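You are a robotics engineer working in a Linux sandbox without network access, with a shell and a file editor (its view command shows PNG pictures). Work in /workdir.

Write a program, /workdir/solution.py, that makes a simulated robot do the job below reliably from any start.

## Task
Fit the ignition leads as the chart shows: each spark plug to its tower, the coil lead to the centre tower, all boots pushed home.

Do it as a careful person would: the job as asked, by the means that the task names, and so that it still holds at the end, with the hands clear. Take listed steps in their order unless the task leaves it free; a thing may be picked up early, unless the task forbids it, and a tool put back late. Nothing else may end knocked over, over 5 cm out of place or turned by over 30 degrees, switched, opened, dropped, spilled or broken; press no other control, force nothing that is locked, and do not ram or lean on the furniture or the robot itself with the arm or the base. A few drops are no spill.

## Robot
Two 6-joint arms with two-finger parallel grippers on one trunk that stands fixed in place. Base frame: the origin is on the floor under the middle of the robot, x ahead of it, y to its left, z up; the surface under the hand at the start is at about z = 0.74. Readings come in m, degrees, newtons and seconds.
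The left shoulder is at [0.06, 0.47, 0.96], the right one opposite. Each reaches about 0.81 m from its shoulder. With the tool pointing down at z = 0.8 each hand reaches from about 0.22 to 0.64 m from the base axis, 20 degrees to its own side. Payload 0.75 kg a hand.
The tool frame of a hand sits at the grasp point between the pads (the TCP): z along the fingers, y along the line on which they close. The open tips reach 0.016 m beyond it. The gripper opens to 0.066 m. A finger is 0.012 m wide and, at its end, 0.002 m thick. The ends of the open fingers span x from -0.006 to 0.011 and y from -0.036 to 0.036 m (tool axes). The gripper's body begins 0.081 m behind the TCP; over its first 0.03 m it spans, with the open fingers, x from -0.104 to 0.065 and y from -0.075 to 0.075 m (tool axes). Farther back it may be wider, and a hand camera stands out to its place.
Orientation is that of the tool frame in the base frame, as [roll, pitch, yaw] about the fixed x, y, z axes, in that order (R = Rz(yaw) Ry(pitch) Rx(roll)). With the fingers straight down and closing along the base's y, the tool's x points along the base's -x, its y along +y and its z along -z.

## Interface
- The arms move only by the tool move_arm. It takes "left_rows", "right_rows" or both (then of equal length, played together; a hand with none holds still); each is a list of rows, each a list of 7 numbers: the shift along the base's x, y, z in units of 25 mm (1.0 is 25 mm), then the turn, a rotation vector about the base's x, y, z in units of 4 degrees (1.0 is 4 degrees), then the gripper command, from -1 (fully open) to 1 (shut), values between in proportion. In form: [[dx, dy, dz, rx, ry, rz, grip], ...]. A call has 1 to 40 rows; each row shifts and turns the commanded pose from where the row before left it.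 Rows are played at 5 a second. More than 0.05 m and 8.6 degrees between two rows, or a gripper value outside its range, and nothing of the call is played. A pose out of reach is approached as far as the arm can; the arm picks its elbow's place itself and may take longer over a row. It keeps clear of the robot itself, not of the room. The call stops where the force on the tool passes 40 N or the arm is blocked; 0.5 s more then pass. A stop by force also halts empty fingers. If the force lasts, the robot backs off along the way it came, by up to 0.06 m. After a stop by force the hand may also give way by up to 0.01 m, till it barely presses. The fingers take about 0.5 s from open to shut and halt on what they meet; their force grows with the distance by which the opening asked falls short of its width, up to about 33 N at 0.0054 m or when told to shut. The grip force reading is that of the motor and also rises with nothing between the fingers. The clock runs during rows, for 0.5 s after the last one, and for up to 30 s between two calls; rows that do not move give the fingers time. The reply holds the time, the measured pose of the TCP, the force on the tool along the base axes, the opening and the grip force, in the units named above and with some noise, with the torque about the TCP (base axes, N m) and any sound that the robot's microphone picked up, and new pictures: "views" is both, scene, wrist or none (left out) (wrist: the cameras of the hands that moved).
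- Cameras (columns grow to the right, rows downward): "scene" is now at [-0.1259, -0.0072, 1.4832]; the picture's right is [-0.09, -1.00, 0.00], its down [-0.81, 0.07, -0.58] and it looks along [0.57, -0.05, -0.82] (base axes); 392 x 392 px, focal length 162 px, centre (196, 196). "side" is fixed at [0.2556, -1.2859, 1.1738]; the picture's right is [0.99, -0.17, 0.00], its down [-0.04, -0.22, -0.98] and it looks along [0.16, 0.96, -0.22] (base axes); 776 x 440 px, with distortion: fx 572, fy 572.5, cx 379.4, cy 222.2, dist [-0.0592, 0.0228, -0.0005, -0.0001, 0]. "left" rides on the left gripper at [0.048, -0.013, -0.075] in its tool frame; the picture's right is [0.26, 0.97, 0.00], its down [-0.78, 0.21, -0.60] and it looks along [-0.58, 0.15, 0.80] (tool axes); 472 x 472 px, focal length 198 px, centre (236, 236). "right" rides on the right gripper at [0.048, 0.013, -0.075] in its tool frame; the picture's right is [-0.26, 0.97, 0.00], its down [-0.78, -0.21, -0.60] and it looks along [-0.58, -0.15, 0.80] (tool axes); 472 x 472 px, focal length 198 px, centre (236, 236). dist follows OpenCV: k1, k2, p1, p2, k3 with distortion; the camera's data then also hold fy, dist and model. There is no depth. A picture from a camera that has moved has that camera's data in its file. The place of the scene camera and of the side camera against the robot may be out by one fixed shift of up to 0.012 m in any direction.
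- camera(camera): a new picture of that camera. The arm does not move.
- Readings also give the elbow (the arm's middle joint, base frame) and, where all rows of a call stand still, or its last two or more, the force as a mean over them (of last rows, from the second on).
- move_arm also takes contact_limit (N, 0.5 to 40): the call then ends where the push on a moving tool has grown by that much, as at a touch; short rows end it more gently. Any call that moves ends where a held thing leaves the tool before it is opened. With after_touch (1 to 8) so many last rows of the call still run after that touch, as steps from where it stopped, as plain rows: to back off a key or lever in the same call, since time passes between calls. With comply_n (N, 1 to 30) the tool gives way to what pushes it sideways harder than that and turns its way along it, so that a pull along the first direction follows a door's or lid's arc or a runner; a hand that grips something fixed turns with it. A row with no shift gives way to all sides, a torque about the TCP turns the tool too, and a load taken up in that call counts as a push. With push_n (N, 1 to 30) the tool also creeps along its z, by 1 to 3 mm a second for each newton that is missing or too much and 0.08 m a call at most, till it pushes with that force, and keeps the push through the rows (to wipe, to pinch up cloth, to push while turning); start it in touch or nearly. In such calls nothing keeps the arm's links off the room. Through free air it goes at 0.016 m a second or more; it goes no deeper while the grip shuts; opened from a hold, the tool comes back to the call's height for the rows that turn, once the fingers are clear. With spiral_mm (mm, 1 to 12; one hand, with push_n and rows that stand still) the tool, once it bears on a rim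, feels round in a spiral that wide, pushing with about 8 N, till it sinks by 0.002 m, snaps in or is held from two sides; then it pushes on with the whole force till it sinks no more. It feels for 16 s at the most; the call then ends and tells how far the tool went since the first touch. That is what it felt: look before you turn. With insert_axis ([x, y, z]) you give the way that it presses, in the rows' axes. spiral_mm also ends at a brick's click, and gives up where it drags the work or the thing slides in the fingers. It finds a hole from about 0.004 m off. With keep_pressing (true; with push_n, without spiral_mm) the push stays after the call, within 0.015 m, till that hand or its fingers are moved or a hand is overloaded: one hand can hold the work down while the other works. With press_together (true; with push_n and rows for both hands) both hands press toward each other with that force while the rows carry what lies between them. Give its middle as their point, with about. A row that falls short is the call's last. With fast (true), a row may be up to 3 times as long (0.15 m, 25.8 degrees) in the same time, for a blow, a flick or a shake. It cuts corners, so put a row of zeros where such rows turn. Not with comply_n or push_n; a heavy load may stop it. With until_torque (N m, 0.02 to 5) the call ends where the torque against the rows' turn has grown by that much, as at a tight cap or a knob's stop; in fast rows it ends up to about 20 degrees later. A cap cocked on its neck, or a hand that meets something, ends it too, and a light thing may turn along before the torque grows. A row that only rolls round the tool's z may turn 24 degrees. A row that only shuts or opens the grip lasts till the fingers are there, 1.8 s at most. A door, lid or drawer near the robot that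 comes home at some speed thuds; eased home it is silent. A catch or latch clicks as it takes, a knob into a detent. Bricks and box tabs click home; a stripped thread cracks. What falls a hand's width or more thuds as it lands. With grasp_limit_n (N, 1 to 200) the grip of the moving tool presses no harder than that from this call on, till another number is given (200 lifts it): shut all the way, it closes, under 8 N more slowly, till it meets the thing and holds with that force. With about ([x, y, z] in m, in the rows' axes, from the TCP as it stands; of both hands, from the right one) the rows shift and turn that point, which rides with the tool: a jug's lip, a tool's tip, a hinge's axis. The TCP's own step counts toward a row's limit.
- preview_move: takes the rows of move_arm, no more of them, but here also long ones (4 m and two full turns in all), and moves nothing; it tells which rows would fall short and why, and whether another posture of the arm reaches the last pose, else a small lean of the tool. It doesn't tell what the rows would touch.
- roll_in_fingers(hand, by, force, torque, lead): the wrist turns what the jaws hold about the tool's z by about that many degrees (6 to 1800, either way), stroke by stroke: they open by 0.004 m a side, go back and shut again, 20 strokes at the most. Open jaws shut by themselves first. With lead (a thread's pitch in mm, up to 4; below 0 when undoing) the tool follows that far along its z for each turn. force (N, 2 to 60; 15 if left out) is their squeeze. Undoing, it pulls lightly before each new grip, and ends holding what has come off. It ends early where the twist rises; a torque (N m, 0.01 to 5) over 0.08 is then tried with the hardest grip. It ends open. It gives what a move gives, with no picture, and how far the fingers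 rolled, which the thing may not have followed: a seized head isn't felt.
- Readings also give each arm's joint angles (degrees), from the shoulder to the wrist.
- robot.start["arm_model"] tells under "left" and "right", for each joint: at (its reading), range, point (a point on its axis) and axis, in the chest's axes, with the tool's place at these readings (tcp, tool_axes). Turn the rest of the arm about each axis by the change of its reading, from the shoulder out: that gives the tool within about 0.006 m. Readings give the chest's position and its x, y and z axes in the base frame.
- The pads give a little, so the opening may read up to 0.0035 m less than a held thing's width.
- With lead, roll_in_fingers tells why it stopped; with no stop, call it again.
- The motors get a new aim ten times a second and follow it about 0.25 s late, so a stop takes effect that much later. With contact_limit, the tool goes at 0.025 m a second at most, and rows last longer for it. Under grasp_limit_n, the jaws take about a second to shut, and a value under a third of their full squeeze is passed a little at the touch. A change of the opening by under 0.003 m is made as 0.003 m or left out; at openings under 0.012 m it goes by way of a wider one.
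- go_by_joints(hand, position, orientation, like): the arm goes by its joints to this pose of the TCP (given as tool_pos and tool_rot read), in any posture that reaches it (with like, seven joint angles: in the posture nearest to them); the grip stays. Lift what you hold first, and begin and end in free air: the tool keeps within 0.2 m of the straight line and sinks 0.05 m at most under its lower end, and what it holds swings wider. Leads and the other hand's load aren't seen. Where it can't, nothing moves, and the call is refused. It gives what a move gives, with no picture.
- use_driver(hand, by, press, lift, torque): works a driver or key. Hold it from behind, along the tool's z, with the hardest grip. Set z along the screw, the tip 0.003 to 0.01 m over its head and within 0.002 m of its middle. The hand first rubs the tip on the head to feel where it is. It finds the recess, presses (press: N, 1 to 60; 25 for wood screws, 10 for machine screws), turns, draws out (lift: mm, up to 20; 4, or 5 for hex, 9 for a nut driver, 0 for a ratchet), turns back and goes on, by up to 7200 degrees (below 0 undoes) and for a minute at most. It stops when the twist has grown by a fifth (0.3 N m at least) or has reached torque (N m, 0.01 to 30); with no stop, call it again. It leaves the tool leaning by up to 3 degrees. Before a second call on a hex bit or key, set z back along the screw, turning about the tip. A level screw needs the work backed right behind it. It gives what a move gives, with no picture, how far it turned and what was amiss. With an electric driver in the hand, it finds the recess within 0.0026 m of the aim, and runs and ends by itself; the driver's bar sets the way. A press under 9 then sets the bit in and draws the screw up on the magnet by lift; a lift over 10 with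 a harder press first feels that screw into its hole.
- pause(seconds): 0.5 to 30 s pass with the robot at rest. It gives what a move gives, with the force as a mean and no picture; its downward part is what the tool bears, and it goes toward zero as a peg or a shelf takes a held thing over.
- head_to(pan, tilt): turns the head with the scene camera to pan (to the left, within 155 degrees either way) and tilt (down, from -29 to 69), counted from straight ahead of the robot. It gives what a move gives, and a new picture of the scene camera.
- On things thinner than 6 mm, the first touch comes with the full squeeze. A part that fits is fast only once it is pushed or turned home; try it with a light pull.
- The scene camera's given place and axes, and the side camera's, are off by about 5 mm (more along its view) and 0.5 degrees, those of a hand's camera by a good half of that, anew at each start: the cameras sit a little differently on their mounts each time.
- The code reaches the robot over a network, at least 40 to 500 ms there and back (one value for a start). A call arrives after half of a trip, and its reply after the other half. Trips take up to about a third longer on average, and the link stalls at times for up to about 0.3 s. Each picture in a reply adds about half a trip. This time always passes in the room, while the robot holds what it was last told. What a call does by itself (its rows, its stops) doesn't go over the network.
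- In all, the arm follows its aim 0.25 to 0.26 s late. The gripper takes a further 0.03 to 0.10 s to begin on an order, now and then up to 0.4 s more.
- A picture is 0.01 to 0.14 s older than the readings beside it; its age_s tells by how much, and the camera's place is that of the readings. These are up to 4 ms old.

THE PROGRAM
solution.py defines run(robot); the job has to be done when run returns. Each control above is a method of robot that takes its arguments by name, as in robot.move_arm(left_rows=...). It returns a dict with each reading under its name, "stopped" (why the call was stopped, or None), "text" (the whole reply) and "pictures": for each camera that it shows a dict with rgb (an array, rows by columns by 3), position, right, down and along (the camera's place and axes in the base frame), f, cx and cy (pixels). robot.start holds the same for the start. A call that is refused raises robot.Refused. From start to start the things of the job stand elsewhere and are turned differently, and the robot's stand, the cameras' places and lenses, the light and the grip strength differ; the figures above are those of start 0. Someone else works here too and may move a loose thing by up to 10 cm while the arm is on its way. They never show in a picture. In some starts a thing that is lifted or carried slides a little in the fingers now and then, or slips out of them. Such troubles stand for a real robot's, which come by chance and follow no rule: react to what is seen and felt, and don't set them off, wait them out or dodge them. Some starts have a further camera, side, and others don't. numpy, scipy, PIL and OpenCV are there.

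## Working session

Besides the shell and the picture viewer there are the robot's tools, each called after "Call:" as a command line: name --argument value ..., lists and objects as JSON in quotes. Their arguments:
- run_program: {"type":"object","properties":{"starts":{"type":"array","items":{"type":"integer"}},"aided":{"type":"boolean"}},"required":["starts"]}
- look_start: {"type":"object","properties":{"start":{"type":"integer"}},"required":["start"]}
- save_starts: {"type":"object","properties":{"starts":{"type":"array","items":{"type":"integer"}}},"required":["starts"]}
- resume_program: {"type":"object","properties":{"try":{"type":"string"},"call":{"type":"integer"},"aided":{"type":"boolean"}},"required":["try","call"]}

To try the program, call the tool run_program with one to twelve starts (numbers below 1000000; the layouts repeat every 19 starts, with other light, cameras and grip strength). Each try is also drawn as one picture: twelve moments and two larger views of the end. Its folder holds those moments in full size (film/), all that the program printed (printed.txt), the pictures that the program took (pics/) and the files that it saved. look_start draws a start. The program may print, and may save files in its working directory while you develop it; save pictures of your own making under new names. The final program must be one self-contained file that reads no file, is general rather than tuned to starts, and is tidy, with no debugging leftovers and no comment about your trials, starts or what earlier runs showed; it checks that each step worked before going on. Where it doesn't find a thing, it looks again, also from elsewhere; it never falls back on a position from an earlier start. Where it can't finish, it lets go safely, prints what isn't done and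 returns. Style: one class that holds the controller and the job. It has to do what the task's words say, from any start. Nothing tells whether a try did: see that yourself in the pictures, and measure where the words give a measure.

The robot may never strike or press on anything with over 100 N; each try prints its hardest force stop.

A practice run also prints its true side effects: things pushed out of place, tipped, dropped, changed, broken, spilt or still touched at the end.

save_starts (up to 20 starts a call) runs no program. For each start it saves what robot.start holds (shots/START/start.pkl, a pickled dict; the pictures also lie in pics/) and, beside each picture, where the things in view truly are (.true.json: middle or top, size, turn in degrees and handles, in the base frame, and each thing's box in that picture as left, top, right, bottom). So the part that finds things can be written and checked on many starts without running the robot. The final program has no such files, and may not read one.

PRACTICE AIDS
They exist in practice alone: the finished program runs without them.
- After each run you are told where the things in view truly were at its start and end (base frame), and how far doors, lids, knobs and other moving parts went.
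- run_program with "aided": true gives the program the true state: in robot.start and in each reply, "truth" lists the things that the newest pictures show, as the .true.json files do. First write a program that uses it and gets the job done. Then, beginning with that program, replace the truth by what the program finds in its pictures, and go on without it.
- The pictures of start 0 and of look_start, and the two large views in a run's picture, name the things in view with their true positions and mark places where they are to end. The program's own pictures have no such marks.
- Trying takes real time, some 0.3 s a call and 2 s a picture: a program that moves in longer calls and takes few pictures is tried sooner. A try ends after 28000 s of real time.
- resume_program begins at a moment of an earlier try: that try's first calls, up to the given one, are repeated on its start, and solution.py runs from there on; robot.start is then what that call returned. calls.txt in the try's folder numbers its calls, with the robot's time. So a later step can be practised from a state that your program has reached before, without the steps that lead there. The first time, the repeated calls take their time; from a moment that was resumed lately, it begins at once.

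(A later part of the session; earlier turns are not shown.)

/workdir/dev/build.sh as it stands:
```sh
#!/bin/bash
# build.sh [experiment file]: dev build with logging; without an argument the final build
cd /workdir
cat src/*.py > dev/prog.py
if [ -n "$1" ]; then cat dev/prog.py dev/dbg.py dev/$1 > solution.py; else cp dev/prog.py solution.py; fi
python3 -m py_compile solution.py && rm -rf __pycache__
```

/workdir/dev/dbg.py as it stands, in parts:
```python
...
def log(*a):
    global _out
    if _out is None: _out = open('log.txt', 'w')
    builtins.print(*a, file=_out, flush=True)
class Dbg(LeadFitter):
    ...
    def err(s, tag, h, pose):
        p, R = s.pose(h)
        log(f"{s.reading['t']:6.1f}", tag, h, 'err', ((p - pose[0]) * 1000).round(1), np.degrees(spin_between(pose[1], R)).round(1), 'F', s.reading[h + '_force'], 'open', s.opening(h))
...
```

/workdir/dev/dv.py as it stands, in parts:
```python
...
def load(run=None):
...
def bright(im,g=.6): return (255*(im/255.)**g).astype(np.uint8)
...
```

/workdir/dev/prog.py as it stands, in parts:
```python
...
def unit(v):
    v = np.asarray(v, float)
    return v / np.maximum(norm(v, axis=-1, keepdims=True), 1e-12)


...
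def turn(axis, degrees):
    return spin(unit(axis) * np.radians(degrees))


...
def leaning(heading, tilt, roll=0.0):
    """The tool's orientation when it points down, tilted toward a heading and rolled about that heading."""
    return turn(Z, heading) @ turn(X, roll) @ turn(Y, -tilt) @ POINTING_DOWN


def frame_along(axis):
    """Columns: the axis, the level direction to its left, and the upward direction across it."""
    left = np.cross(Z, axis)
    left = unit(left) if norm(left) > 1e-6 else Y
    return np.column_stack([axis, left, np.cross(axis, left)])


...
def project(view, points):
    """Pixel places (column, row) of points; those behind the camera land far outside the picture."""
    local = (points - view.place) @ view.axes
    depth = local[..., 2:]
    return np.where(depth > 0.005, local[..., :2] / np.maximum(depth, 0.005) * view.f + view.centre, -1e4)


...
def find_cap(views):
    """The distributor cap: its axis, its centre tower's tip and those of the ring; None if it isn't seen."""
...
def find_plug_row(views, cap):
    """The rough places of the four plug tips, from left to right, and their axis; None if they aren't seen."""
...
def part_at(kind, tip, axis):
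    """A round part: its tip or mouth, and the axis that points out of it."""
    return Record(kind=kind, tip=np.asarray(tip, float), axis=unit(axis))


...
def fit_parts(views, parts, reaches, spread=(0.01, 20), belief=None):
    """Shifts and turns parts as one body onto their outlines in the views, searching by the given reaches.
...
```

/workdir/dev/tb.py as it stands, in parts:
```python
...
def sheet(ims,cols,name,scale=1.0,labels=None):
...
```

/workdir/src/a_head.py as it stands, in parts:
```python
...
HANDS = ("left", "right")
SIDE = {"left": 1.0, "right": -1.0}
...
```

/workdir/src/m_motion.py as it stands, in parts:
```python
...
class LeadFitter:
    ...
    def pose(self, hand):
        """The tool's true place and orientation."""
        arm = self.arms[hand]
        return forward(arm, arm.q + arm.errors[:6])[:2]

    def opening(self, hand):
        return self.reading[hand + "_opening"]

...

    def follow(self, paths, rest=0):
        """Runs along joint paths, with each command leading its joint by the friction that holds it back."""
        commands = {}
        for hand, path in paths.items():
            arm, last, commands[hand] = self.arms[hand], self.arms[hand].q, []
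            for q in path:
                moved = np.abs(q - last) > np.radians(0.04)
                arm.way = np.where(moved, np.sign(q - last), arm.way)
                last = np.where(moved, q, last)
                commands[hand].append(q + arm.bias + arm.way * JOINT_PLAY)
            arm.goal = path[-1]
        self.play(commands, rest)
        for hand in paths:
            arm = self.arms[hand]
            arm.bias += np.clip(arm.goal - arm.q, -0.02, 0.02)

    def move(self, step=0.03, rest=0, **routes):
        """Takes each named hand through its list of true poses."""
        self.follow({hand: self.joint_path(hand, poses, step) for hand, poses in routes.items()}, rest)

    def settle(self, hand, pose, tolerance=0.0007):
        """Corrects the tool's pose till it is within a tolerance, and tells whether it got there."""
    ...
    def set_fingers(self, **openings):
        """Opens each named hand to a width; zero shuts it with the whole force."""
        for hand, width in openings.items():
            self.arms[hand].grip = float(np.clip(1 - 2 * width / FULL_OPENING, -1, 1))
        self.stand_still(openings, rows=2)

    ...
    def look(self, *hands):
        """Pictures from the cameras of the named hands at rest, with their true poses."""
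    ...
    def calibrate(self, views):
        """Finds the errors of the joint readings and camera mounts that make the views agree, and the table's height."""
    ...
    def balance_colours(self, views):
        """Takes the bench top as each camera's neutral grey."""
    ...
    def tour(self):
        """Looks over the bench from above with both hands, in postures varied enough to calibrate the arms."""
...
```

View /workdir/v/a.png

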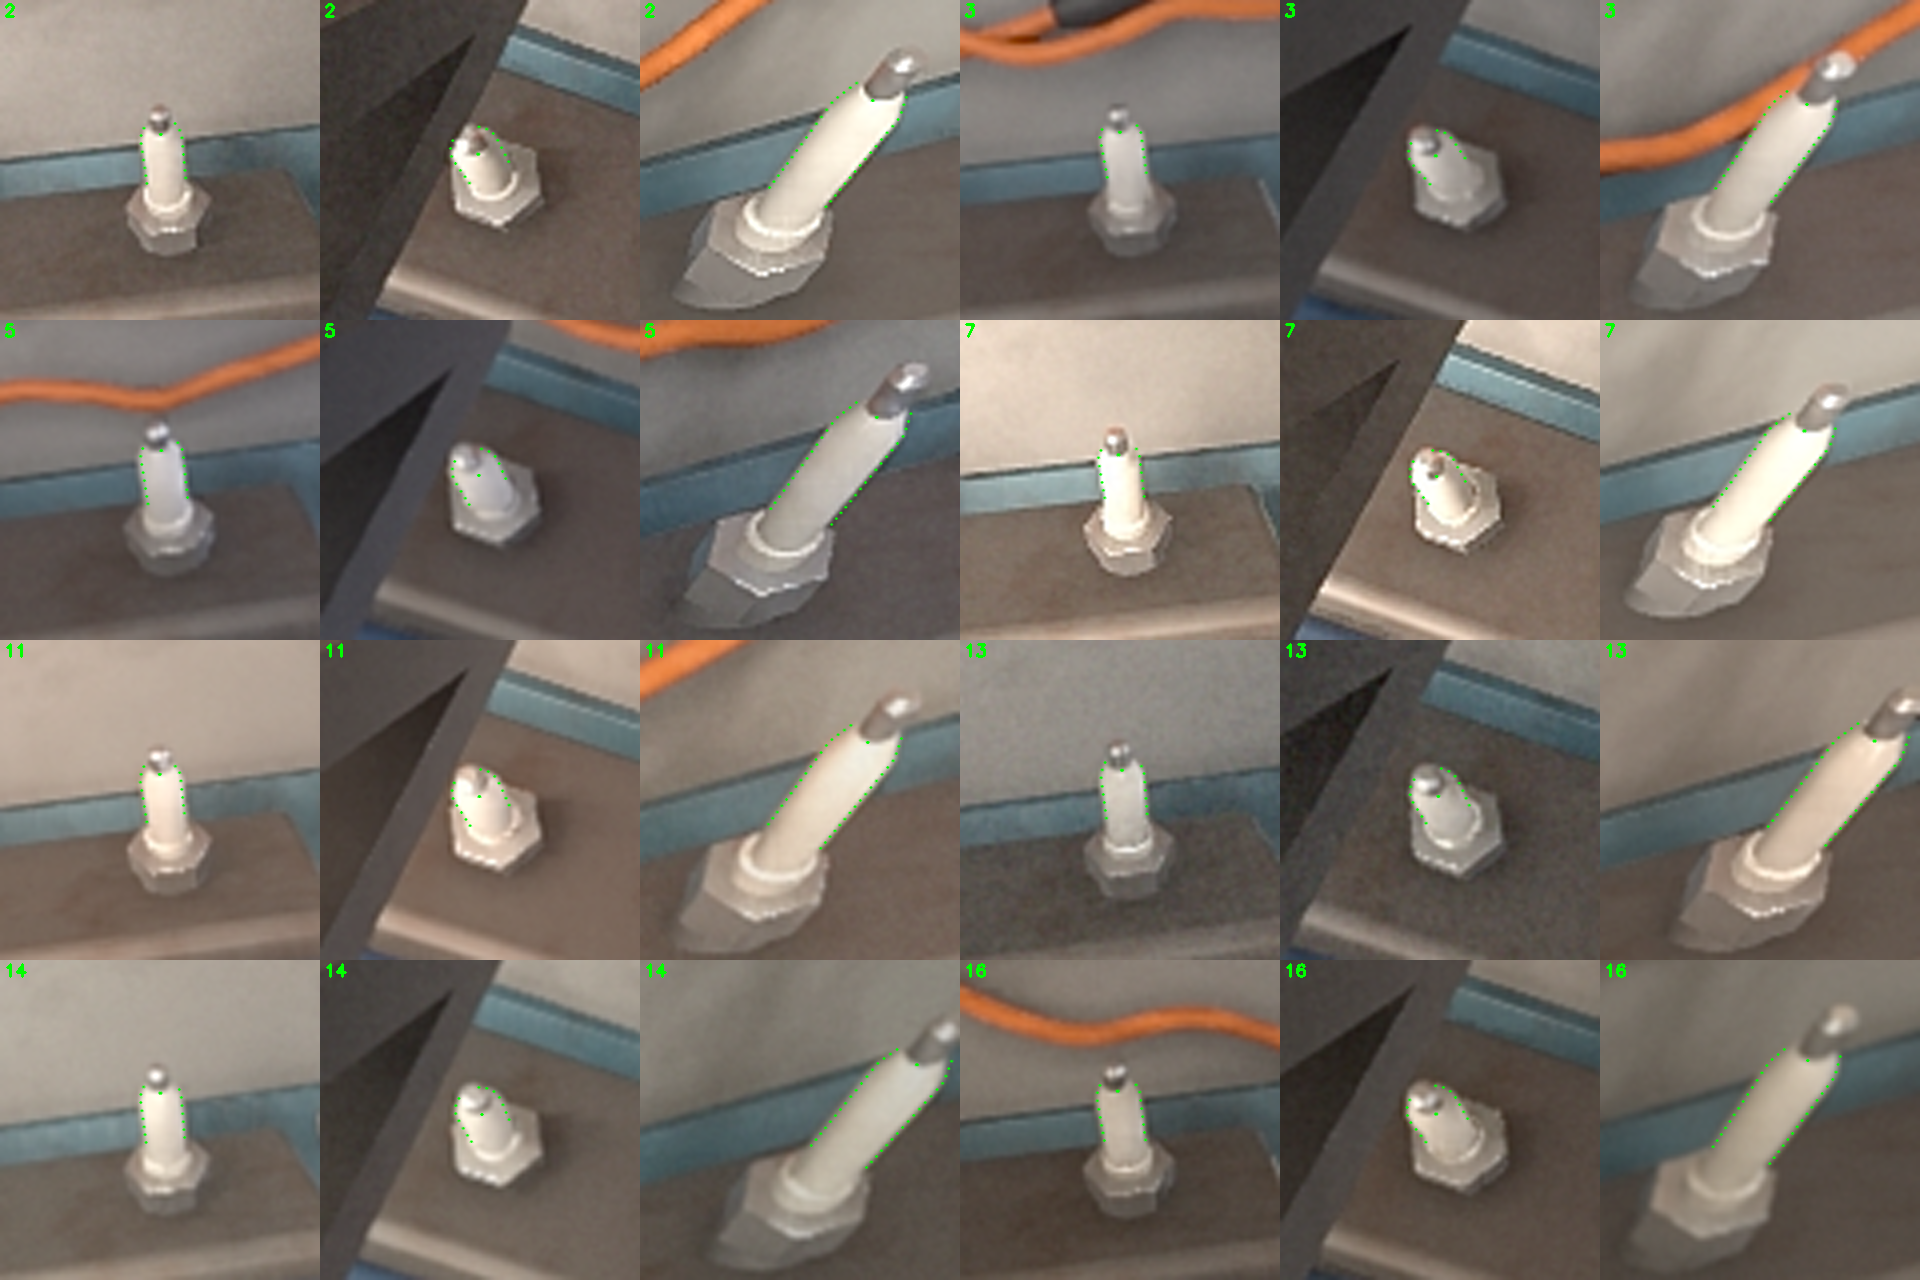

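```bash
cd /workdir && python3 - <<'E'
p='/workdir/src/m_motion.py'; t=open(p).read()
t=t.replace("def follow(self, paths, rest=0):","def follow(self, paths, rest=0, learn=True):").replace("""        for hand in paths:
            arm = self.arms[hand]
            arm.bias +=""","""        for hand in paths if learn else ():
            arm = self.arms[hand]
            arm.bias +=""").replace("def move(self, step=0.03, rest=0, **routes):","def move(self, step=0.03, rest=0, learn=True, **routes):").replace("routes.items()}, rest)","routes.items()}, rest, learn)")
open(p,'w').write(t)
E
cat > dev/x3.py <<'E'
A = np.array
def survey(s):
    V = s.tour(); s.calibrate(V); s.balance_colours(V)
    for l, r in (((A([.43,.22,.93]), leaning(-20,-15)), (A([.45,-.28,.93]), leaning(35,0))),
                 ((A([.38,.18,.86]), leaning(0,10,-10)), (A([.45,-.22,.92]), leaning(0,10))),
                 ((A([.37,.05,.87]), leaning(-10,12,-20)), (A([.48,-.22,.94]), leaning(0,-10,15))),
                 ((A([.42,.07,.93]), leaning(-30,-5,-15)), (A([.44,-.19,.93]), leaning(-25,5)))):
        s.move(left=[l], right=[r]); V += s.look(*HANDS)
    s.calibrate(V)
    s.cap = find_cap(V); r = find_plug_row(V, s.cap)
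    s.plugs = fit_parts(V, [part_at('plug', p, r.axis) for p in r.tips], (.004,.003,.002,.001))
    s.data['cap'] = vars(s.cap); s.data['plugs'] = [vars(p) for p in s.plugs]
    return V
def hold(kind, alpha, depth, z0):
    al = np.radians(alpha); a = A([-np.sin(al), 0, np.cos(al)])
    return part_at(kind, A([.003, 0, z0]) + a * depth, a)
def tool_for(held, tip, axis, roll=0):
    R = turn(axis, roll) @ frame_along(axis) @ np.column_stack([held.axis, Y * 1., np.cross(held.axis, Y)]).T
    return tip - R @ held.tip, R
def push(s, h, held, tip, axis, depths):
    F = frame_along(axis)
    for d in depths:
        s.move(learn=False, **{h: [tool_for(held, tip + axis * d, axis)]})
        p, R = s.pose(h)
        log(f"{s.reading['t']:6.1f} cmd {d*1000:5.1f} at", ((p + R @ held.tip - tip) @ F * 1000).round(1), 'ang', np.degrees(R @ held.axis @ F)[1:].round(1), 'F', (A(s.reading[h + '_force']) @ F).round(1), s.opening(h))
        if round(d * 1000) % 12 == 0: s.look(h)
        if abs(A(s.reading[h + '_force']) @ axis) > 30: break
def experiment(s):
    V = survey(s)
    B = dict(left=part_at('black', A([.308,.33+.028,.749]), Y), right=part_at('red', A([.313,-.202-.02,.75]), -Y))
    H = dict(left=hold('black', 55, .030, .0115), right=hold('red', 55, .020, .010))
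    for h in B: B[h] = fit_parts(V, [B[h]], (.005,.003,.002,.001))[0]; log(vars(B[h]))
    G = {h: tool_for(H[h], B[h].tip, B[h].axis) for h in B}
    up = lambda p, d: (p[0] + Z * d, p[1])
    s.move(**{h: [up(G[h], .16), up(G[h], .04)] for h in B}); s.set_fingers(left=.036, right=.038); s.look(*HANDS)
    for h in B: s.settle(h, up(G[h], .02)); s.err('above', h, up(G[h], .02))
    s.move(step=.008, **{h: [G[h]] for h in B})
    for h in B: s.err('down', h, G[h])
    s.look(*HANDS); s.set_fingers(left=0, right=0); s.look(*HANDS)
    for h in B: s.err('shut', h, G[h]); log(s.reading[h + '_grip_force'])
    s.move(**{h: [up(G[h], .1)] for h in B}); s.look(*HANDS)
    plug = s.plugs[1]; tower = min(s.cap.ring, key=lambda t: t[2] + t[1] * .5)
    P = dict(left=tool_for(H['left'], plug.tip + plug.axis * .03, -plug.axis), right=tool_for(H['right'], tower + s.cap.axis * .05, -s.cap.axis))
    s.move(**{h: [(P[h][0] - X * .05 + Z * .02, P[h][1]), P[h]] for h in B}); s.look(*HANDS)
    s.data['side'] = [s.robot.camera(camera='scene')['pictures']['scene']['rgb']]
    for h, tip, ax, deep in (('left', plug.tip, -plug.axis, 62), ('right', tower, -s.cap.axis, 50)):
        near = tool_for(H[h], tip - ax * .008, ax)
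        s.move(step=.008, **{h: [near]}); s.settle(h, near); s.err('near', h, near); s.look(h)
        push(s, h, H[h], tip, ax, np.r_[np.arange(-6, deep, 3)] / 1000)
        s.look(h); log('back')
        p, R = s.pose(h); d = (p + R @ H[h].tip - tip) @ ax
        push(s, h, H[h], tip, ax, [d + .005, d, d - .003]); s.look(h)
        s.set_fingers(**{h: .03}); s.look(h); p, R = s.pose(h)
        s.move(**{h: [(p - R[:, 2] * .05, R)]}); s.look(h)
        s.move(**{h: [(p - R[:, 2] * .12 + Y * SIDE[h] * .05, R)]}); s.set_fingers(**{h: .066}); s.look(h)
E
dev/build.sh x3.py
```

```text
(no output)
```

Call:
run_program --starts '[3]'

```text
start 3: the program ran to its end; ended at 154 s after 123 calls; force stops 0; side effects: none; picture: runs/008_start3/film.png
truly, at the start (base frame, m): plug lead middle [0.311, 0.06, 0.745]; plug boot middle [0.308, 0.33, 0.749], turned 0.0 degrees; tower boot middle [0.313, -0.202, 0.75], turned -180.0 degrees; plug lead middle [0.345, -0.019, 0.745]; plug boot middle [0.357, 0.251, 0.749], turned -3.0 degrees; tower boot middle [0.333, -0.281, 0.75], turned 177.0 degrees; plug lead middle [0.442, 0.073, 0.749]; plug boot middle [0.445, 0.343, 0.749], turned -180.0 degrees; tower boot middle [0.439, -0.188, 0.751], turned 18.0 degrees; plug lead middle [0.486, -0.047, 0.75]; plug boot middle [0.432, 0.218, 0.75], turned -162.0 degrees; tower boot middle [0.537, -0.304, 0.75], turned -172.0 degrees; coil lead middle [0.424, -0.39, 0.753]; tower boot middle [0.333, -0.341, 0.75], turned 94.0 degrees
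truly, at the end (base frame, m): plug lead middle [0.376, -0.065, 0.872]; plug boot middle [0.457, 0.12, 0.817], turned -136.0 degrees; tower boot middle [0.484, -0.243, 0.849], turned -150.0 degrees; plug lead middle [0.345, -0.019, 0.745]; plug boot middle [0.357, 0.251, 0.749], turned -3.0 degrees; tower boot middle [0.333, -0.281, 0.75], turned 178.0 degrees; plug lead middle [0.442, 0.073, 0.749]; plug boot middle [0.445, 0.343, 0.749], turned -180.0 degrees; tower boot middle [0.439, -0.188, 0.751], turned 18.0 degrees; plug lead middle [0.486, -0.047, 0.75]; plug boot middle [0.432, 0.218, 0.75], turned -162.0 degrees; tower boot middle [0.537, -0.304, 0.75], turned -172.0 degrees; coil lead middle [0.424, -0.39, 0.753]; tower boot middle [0.333, -0.341, 0.75], turned 94.0 degrees; firing order chart middle [0.772, -0.161, 0.873], turned -89.0 degrees
```

```bash
cd /workdir && cut -c1-220 runs/008_start3/log.txt; cat > dev/t.py <<'E'
from dv import *
s,V=load('008_start3')
W=V[24:]; print(len(W))
sheet([bright(v.rgb[::-1,::-1],.7) for v in W[:12]],4,'a',1,[f'{v.n} {v.t}' for v in W[:12]])
sheet([bright(v.rgb[::-1,::-1],.7) for v in W[12:]],5,'b',.8,[f'{v.n} {v.t}' for v in W[12:]])
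E
cd dev; python3 t.py
```

```text
{'kind': 'black', 'tip': array([0.31  , 0.3565, 0.7471]), 'axis': array([ 0.0057,  1.    , -0.0025]), 'seen': 539, 'found': np.float32(0.88266563)}
{'kind': 'red', 'tip': array([ 0.3087, -0.2259,  0.7486]), 'axis': array([ 0.0006, -0.9996, -0.0282]), 'seen': 668, 'found': np.float32(0.93169177)}
  59.4 above left err [-0.4  1.6 -0.6] [0.2 0.2 0.2] F [1.2, -2.0, 2.8] open 0.036
  63.1 above right err [-0.2 -0.1 -0.6] [-0. -0.  0.] F [1.9, 2.0, 1.5] open 0.038
  64.4 down left err [0.4 0.1 0.6] [0.2 0.1 0.1] F [-2.7, 3.1, 2.9] open 0.036
  64.4 down right err [0.5 0.4 4.4] [ 0.3 -0.1 -0.1] F [-3.8, -4.8, 6.9] open 0.0377
  67.8 shut left err [ 1.3 -0.8 -0.1] [ 0.1 -0.3  0.2] F [-2.1, 1.3, 4.3] open 0.017
32.9
  67.8 shut right err [1.  0.2 2.4] [ 0.1 -0.3 -0.2] F [-1.9, -2.1, 7.6] open 0.013
33.3
  83.6 near left err [ 0.3 -0.9  0.9] [-0.2 -0.1  0.2] F [-3.9, 3.4, 0.5] open 0.017
  85.5 cmd  -6.0 at [-7.3 -0.9  2.9] ang [-0.3  0.1] F [-4.4  4.4 -2.5] 0.017
  86.4 cmd  -3.0 at [-4.2 -1.3  3.5] ang [-0.2  0.1] F [-4.4  3.7 -1. ] 0.017
  87.3 cmd   0.0 at [-1.  -1.1  3.8] ang [-0.2  0.2] F [-4.4  3.8 -1.3] 0.017
  89.3 cmd   3.0 at [ 1.5 -1.2  3.1] ang [-0.1  0.2] F [-4.5  3.7 -2.4] 0.017
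  90.2 cmd   6.0 at [ 3.8 -1.9  2.4] ang [-0.2 -0. ] F [-4.5  1.8 -0.5] 0.017
  91.1 cmd   9.0 at [ 6.8 -0.2  2.3] ang [-0.2 -0.1] F [-4.8  3.2 -2. ] 0.017
  92.0 cmd  12.0 at [9.3 0.2 1.7] ang [-0.1 -0.1] F [-6.   4.2 -2.7] 0.017
  94.0 cmd  15.0 at [11.9 -1.3  0.4] ang [-0.1 -0.3] F [-6.8  3.6 -1.1] 0.017
  94.9 cmd  18.0 at [12.8 -1.1  0.1] ang [-0.2 -0.4] F [-9.6  5.  -1.4] 0.017
  95.8 cmd  21.0 at [17.  -0.8 -0.8] ang [-0.3 -0.3] F [-9.8  6.2 -1.1] 0.017
  96.7 cmd  24.0 at [19.9 -0.9 -0.6] ang [-0.2 -0.3] F [-10.9   8.3  -4. ] 0.017
  98.7 cmd  27.0 at [23.6 -0.8 -0.7] ang [-0.1 -0.3] F [-11.8   8.3  -3.2] 0.017
  99.6 cmd  30.0 at [24.7 -1.  -0.7] ang [-0.  -0.5] F [-16.9  11.4  -2.5] 0.017
 100.5 cmd  33.0 at [25.6 -1.  -1. ] ang [ 0.2 -0.7] F [-21.2  12.4  -2.1] 0.017
 101.4 cmd  36.0 at [27.3 -1.2 -0.8] ang [ 0.1 -0.9] F [-22.9  14.1  -1.8] 0.017
 103.4 cmd  39.0 at [28.6 -1.2 -1. ] ang [-0.  -0.9] F [-24.   13.2  -1.1] 0.017
   [reply] 104.3 None ['heard: snap']
 104.3 cmd  42.0 at [30.5 -1.4 -1. ] ang [-0.2 -0.9] F [-22.2  12.1  -1. ] 0.017
 105.2 cmd  45.0 at [33.3 -1.3 -0.8] ang [-0.2 -1. ] F [-27.   15.2  -1.7] 0.017
 106.1 cmd  48.0 at [33.6 -1.5 -1.1] ang [-0.1 -1.2] F [-33.4  19.8   0.6] 0.017
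back
 109.1 cmd  38.7 at [33.3 -1.1 -1.1] ang [-0.4 -1.1] F [-1.9 -2.6  2. ] 0.017
 110.0 cmd  33.7 at [33.  -0.9 -1.1] ang [-0.4 -0.6] F [ 5.1 -5.9  1.5] 0.017
 111.0 cmd  30.7 at [32.9 -0.8 -0.9] ang [-0.5 -0.2] F [11.6 -8.  -0.4] 0.017
 124.8 near right err [ 0.1  0.1 -0.4] [ 0.2 -0.2  0.3] F [7.5, 3.8, -0.6] open 0.0192
 126.8 cmd  -6.0 at [-8.7  0.4  0.3] ang [0.1 0. ] F [-3.  -2.3 -6.8] 0.0192
 127.7 cmd  -3.0 at [-4.9 -0.5  1.5] ang [-0.   0.1] F [-5.  -3.1 -6. ] 0.0192
 128.6 cmd   0.0 at [-1.3 -0.2  1.5] ang [0.1 0. ] F [-4.4 -2.9 -5.4] 0.0192
 130.5 cmd   3.0 at [ 1.3 -0.6  2.5] ang [0.  0.1] F [-4.4 -3.4 -5. ] 0.0192
 131.4 cmd   6.0 at [ 3.8 -0.2  2. ] ang [-0.   0.1] F [-6.2 -2.6 -6. ] 0.0192
 132.4 cmd   9.0 at [5.8 0.4 1.6] ang [0.1 0.1] F [-6.2 -3.1 -3.9] 0.0192
 133.3 cmd  12.0 at [8.  0.5 1.6] ang [-0.  -0.1] F [-11.1  -5.6  -7.1] 0.0192
 135.2 cmd  15.0 at [10.2  0.6  1.4] ang [-0.1 -0.2] F [-13.7  -6.1  -7.7] 0.0192
 136.2 cmd  18.0 at [11.1  0.7  1.4] ang [-0.2 -0.5] F [-18.2  -8.3  -8.3] 0.0192
 137.1 cmd  21.0 at [11.9  0.6  1.5] ang [-0.2 -0.5] F [-22.2  -9.2  -8.5] 0.0192
 138.0 cmd  24.0 at [13.9  0.4  1.7] ang [-0.1 -0.8] F [-22.5  -8.   -6.8] 0.0192
   [reply] 139.9 None ['heard: snap']
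 139.9 cmd  27.0 at [16.6  0.6  1.9] ang [-0.1 -0.8] F [-25.9 -10.7  -8.5] 0.0192
 140.8 cmd  30.0 at [16.7  0.6  1.8] ang [-0.  -0.9] F [-30.2 -11.1  -8.5] 0.0192
back
 142.8 cmd  21.8 at [16.5  0.4  1.9] ang [ 0.3 -0.2] F [-12.5   0.6  11.4] 0.0192
 143.7 cmd  16.8 at [15.5  0.4  1.8] ang [0.4 0.3] F [6.7 5.3 7.3] 0.0192
 144.6 cmd  13.8 at [15.3  0.3  1.8] ang [0.4 0.6] F [15.4  8.3  7.8] 0.0192
30
```

View /workdir/v/a.png

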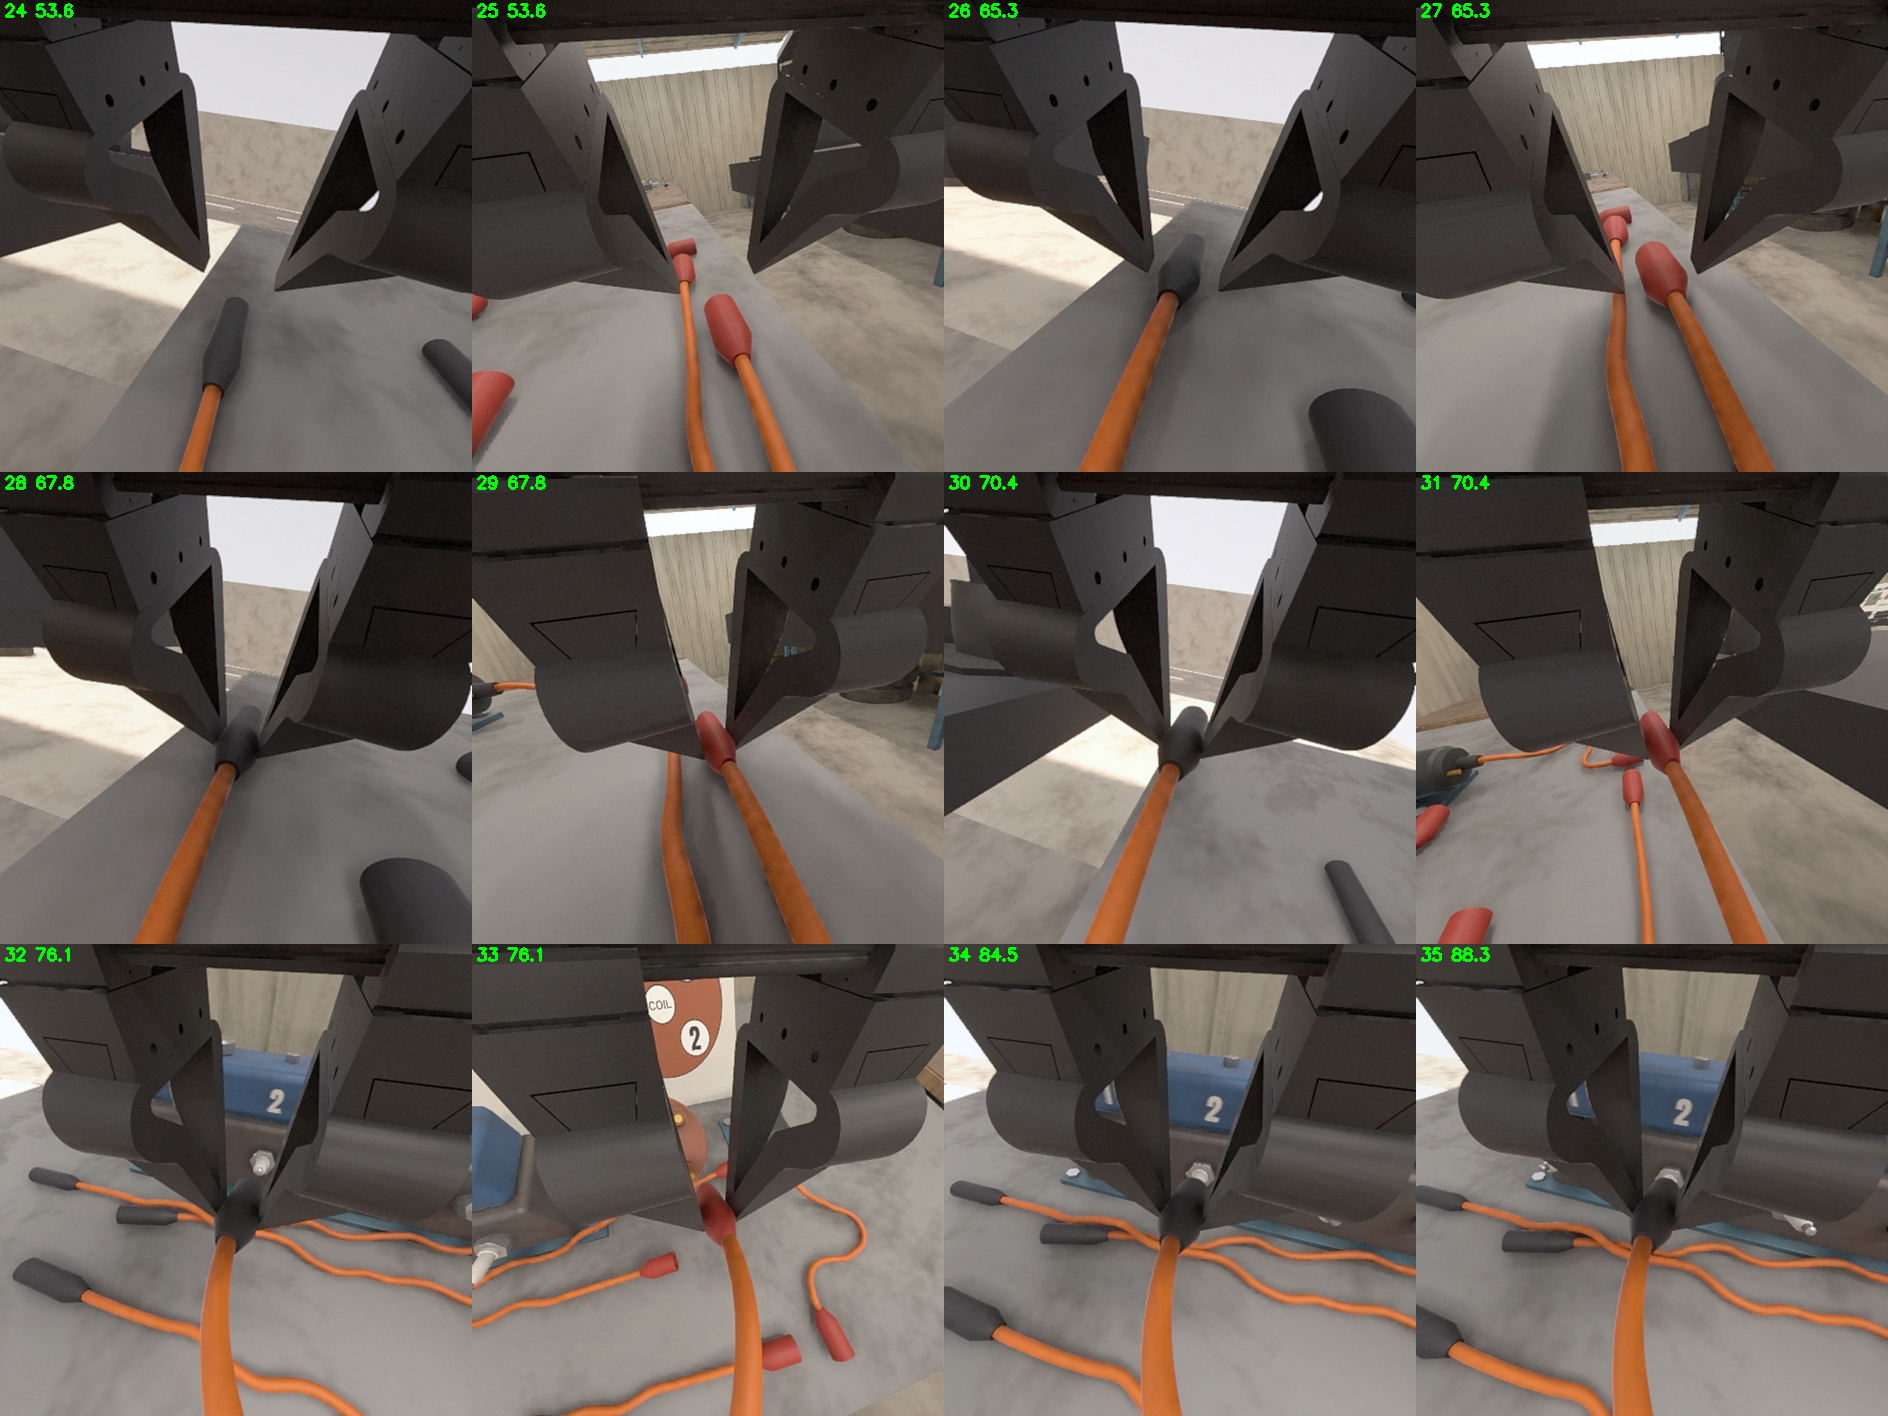

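View /workdir/runs/008_start3/film.png

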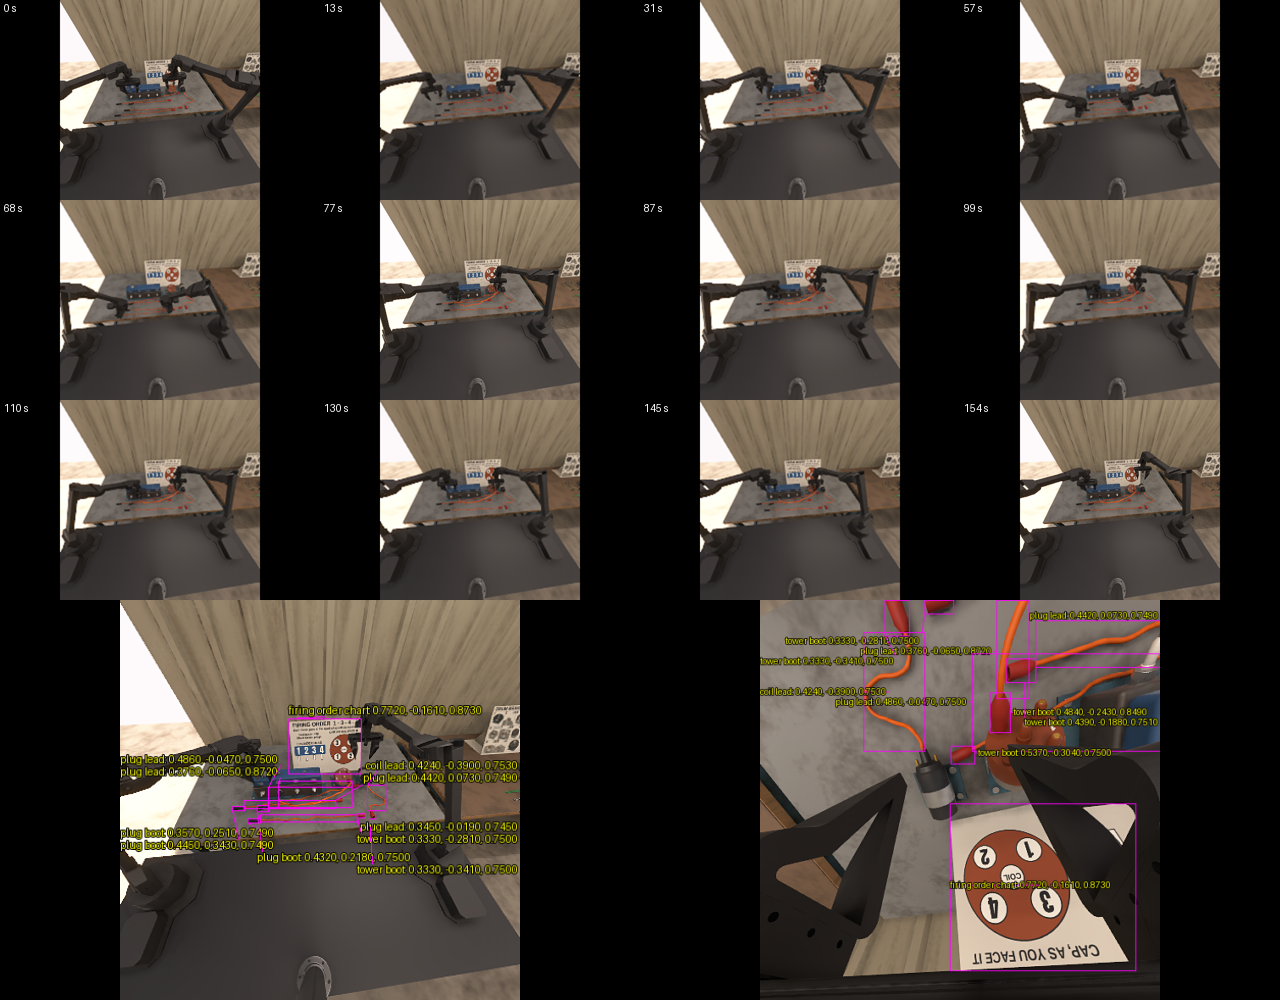

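View /workdir/v/b.png

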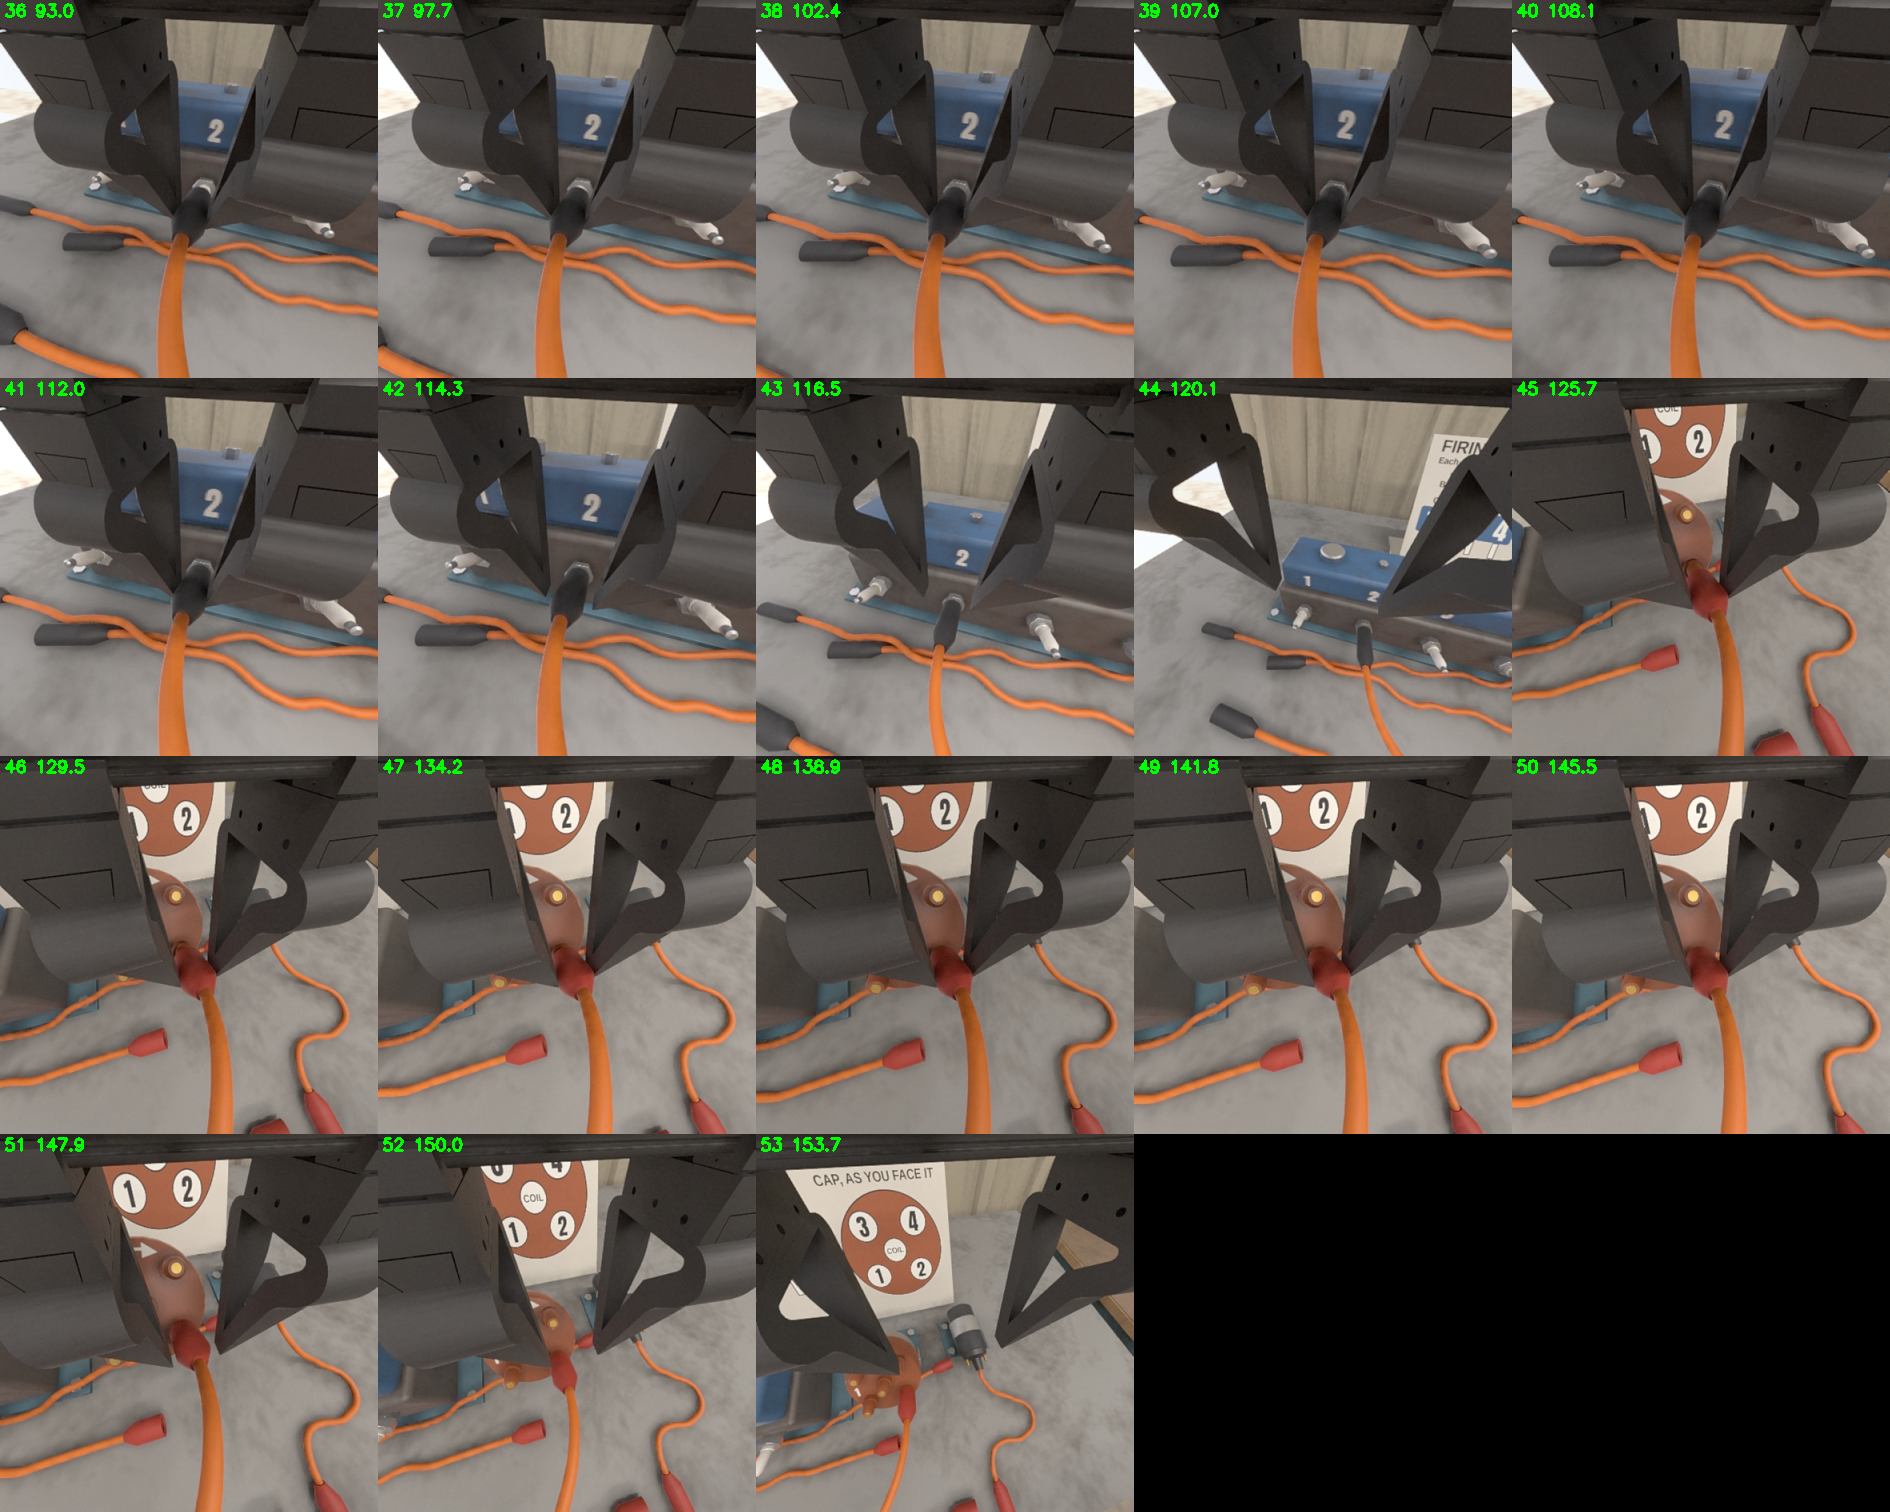

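```bash
cd /workdir
sed -n 1,200p runs/008_start3/calls.txt | cut -c1-160 | sed -n 24,50p
```

```text
24 40.8 s move_arm
25 51.4 s move_arm
26 52.7 s move_arm
27 53.6 s move_arm
28 54.8 s move_arm
29 55.7 s move_arm
30 56.6 s move_arm
31 57.6 s move_arm
32 58.5 s move_arm
33 59.4 s move_arm
34 60.3 s move_arm
35 61.3 s move_arm
36 62.2 s move_arm
37 63.1 s move_arm
38 64.4 s move_arm
39 65.3 s move_arm
40 66.9 s move_arm
41 67.8 s move_arm
42 69.5 s move_arm
43 70.4 s move_arm
44 75.2 s move_arm
45 76.1 s move_arm
46 76.6 s camera
47 78.0 s move_arm
48 78.9 s move_arm
49 79.8 s move_arm
50 80.8 s move_arm
```

```bash
cd /workdir && cat > dev/t.py <<'E'
from dv import *
s,V=load('007_start11')
c=find_cap(V); r=find_plug_row(V,c); P=fit_parts(V,[part_at('plug',p,r.axis) for p in r.tips],(.004,.003,.002,.001))
ey=unit((P[0].tip-P[3].tip)*[1,1,0]); ex=np.cross(ey,Z); F=np.column_stack([ex,ey,Z])
oh=np.mean([p.tip for p in P],0); print(oh[2]-s.table,c.centre[2]-s.table); oh[2]=s.table; oc=c.centre.copy(); oc[2]=s.table
def box(o,lo,hi):
    C=np.array(list(product(*zip(lo,hi))))/1000@F.T+o
    return [(C[i],C[j]) for i in range(8) for j in range(i) if bin(i^j).count('1')==1]
def cyl(a,b,r):
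    G=frame_along(unit(b-a)); R=[(G[:,1]*np.cos(t)+G[:,2]*np.sin(t))*r for t in np.linspace(0,2*np.pi,17)]
    return [(e+R[i],e+R[i+1]) for e in (a,b) for i in range(16)]+[(a+R[i],b+R[i]) for i in range(0,16,4)]
L=box(oh,(33,-207,0),(165,207,6))+box(oh,(50,-185,0),(150,185,92))+box(oh,(58,-177,92),(142,177,140))
L+=cyl(c.centre-c.axis*.024,c.centre-c.axis*.075,.048)+box(oc,(50,-55,0),(150,55,6))
L+=cyl(oc+F@[.045,-.145,.04],oc+F@[.16,-.145,.04],.028)+box(oc,(50,-185,0),(130,-105,6))
ims=[]
for n in (2,12,16,11,13,7,9,17,21):
    v=V[n]; im=cv2.resize(bright(v.rgb),None,fx=2,fy=2,interpolation=cv2.INTER_CUBIC)
    for a,b in L:
        u=project(v,np.array([a,b]))*2+.5
        if np.abs(u).max()<5000: cv2.line(im,tuple(np.int32(u[0])),tuple(np.int32(u[1])),(0,255,0),1,cv2.LINE_AA)
    ims.append(im[::-1,::-1][150:650,150:790])
sheet(ims,3,'a',1)
E
cd dev; python3 t.py
```

```text
0.0781806631155858 0.12299206526405371
```

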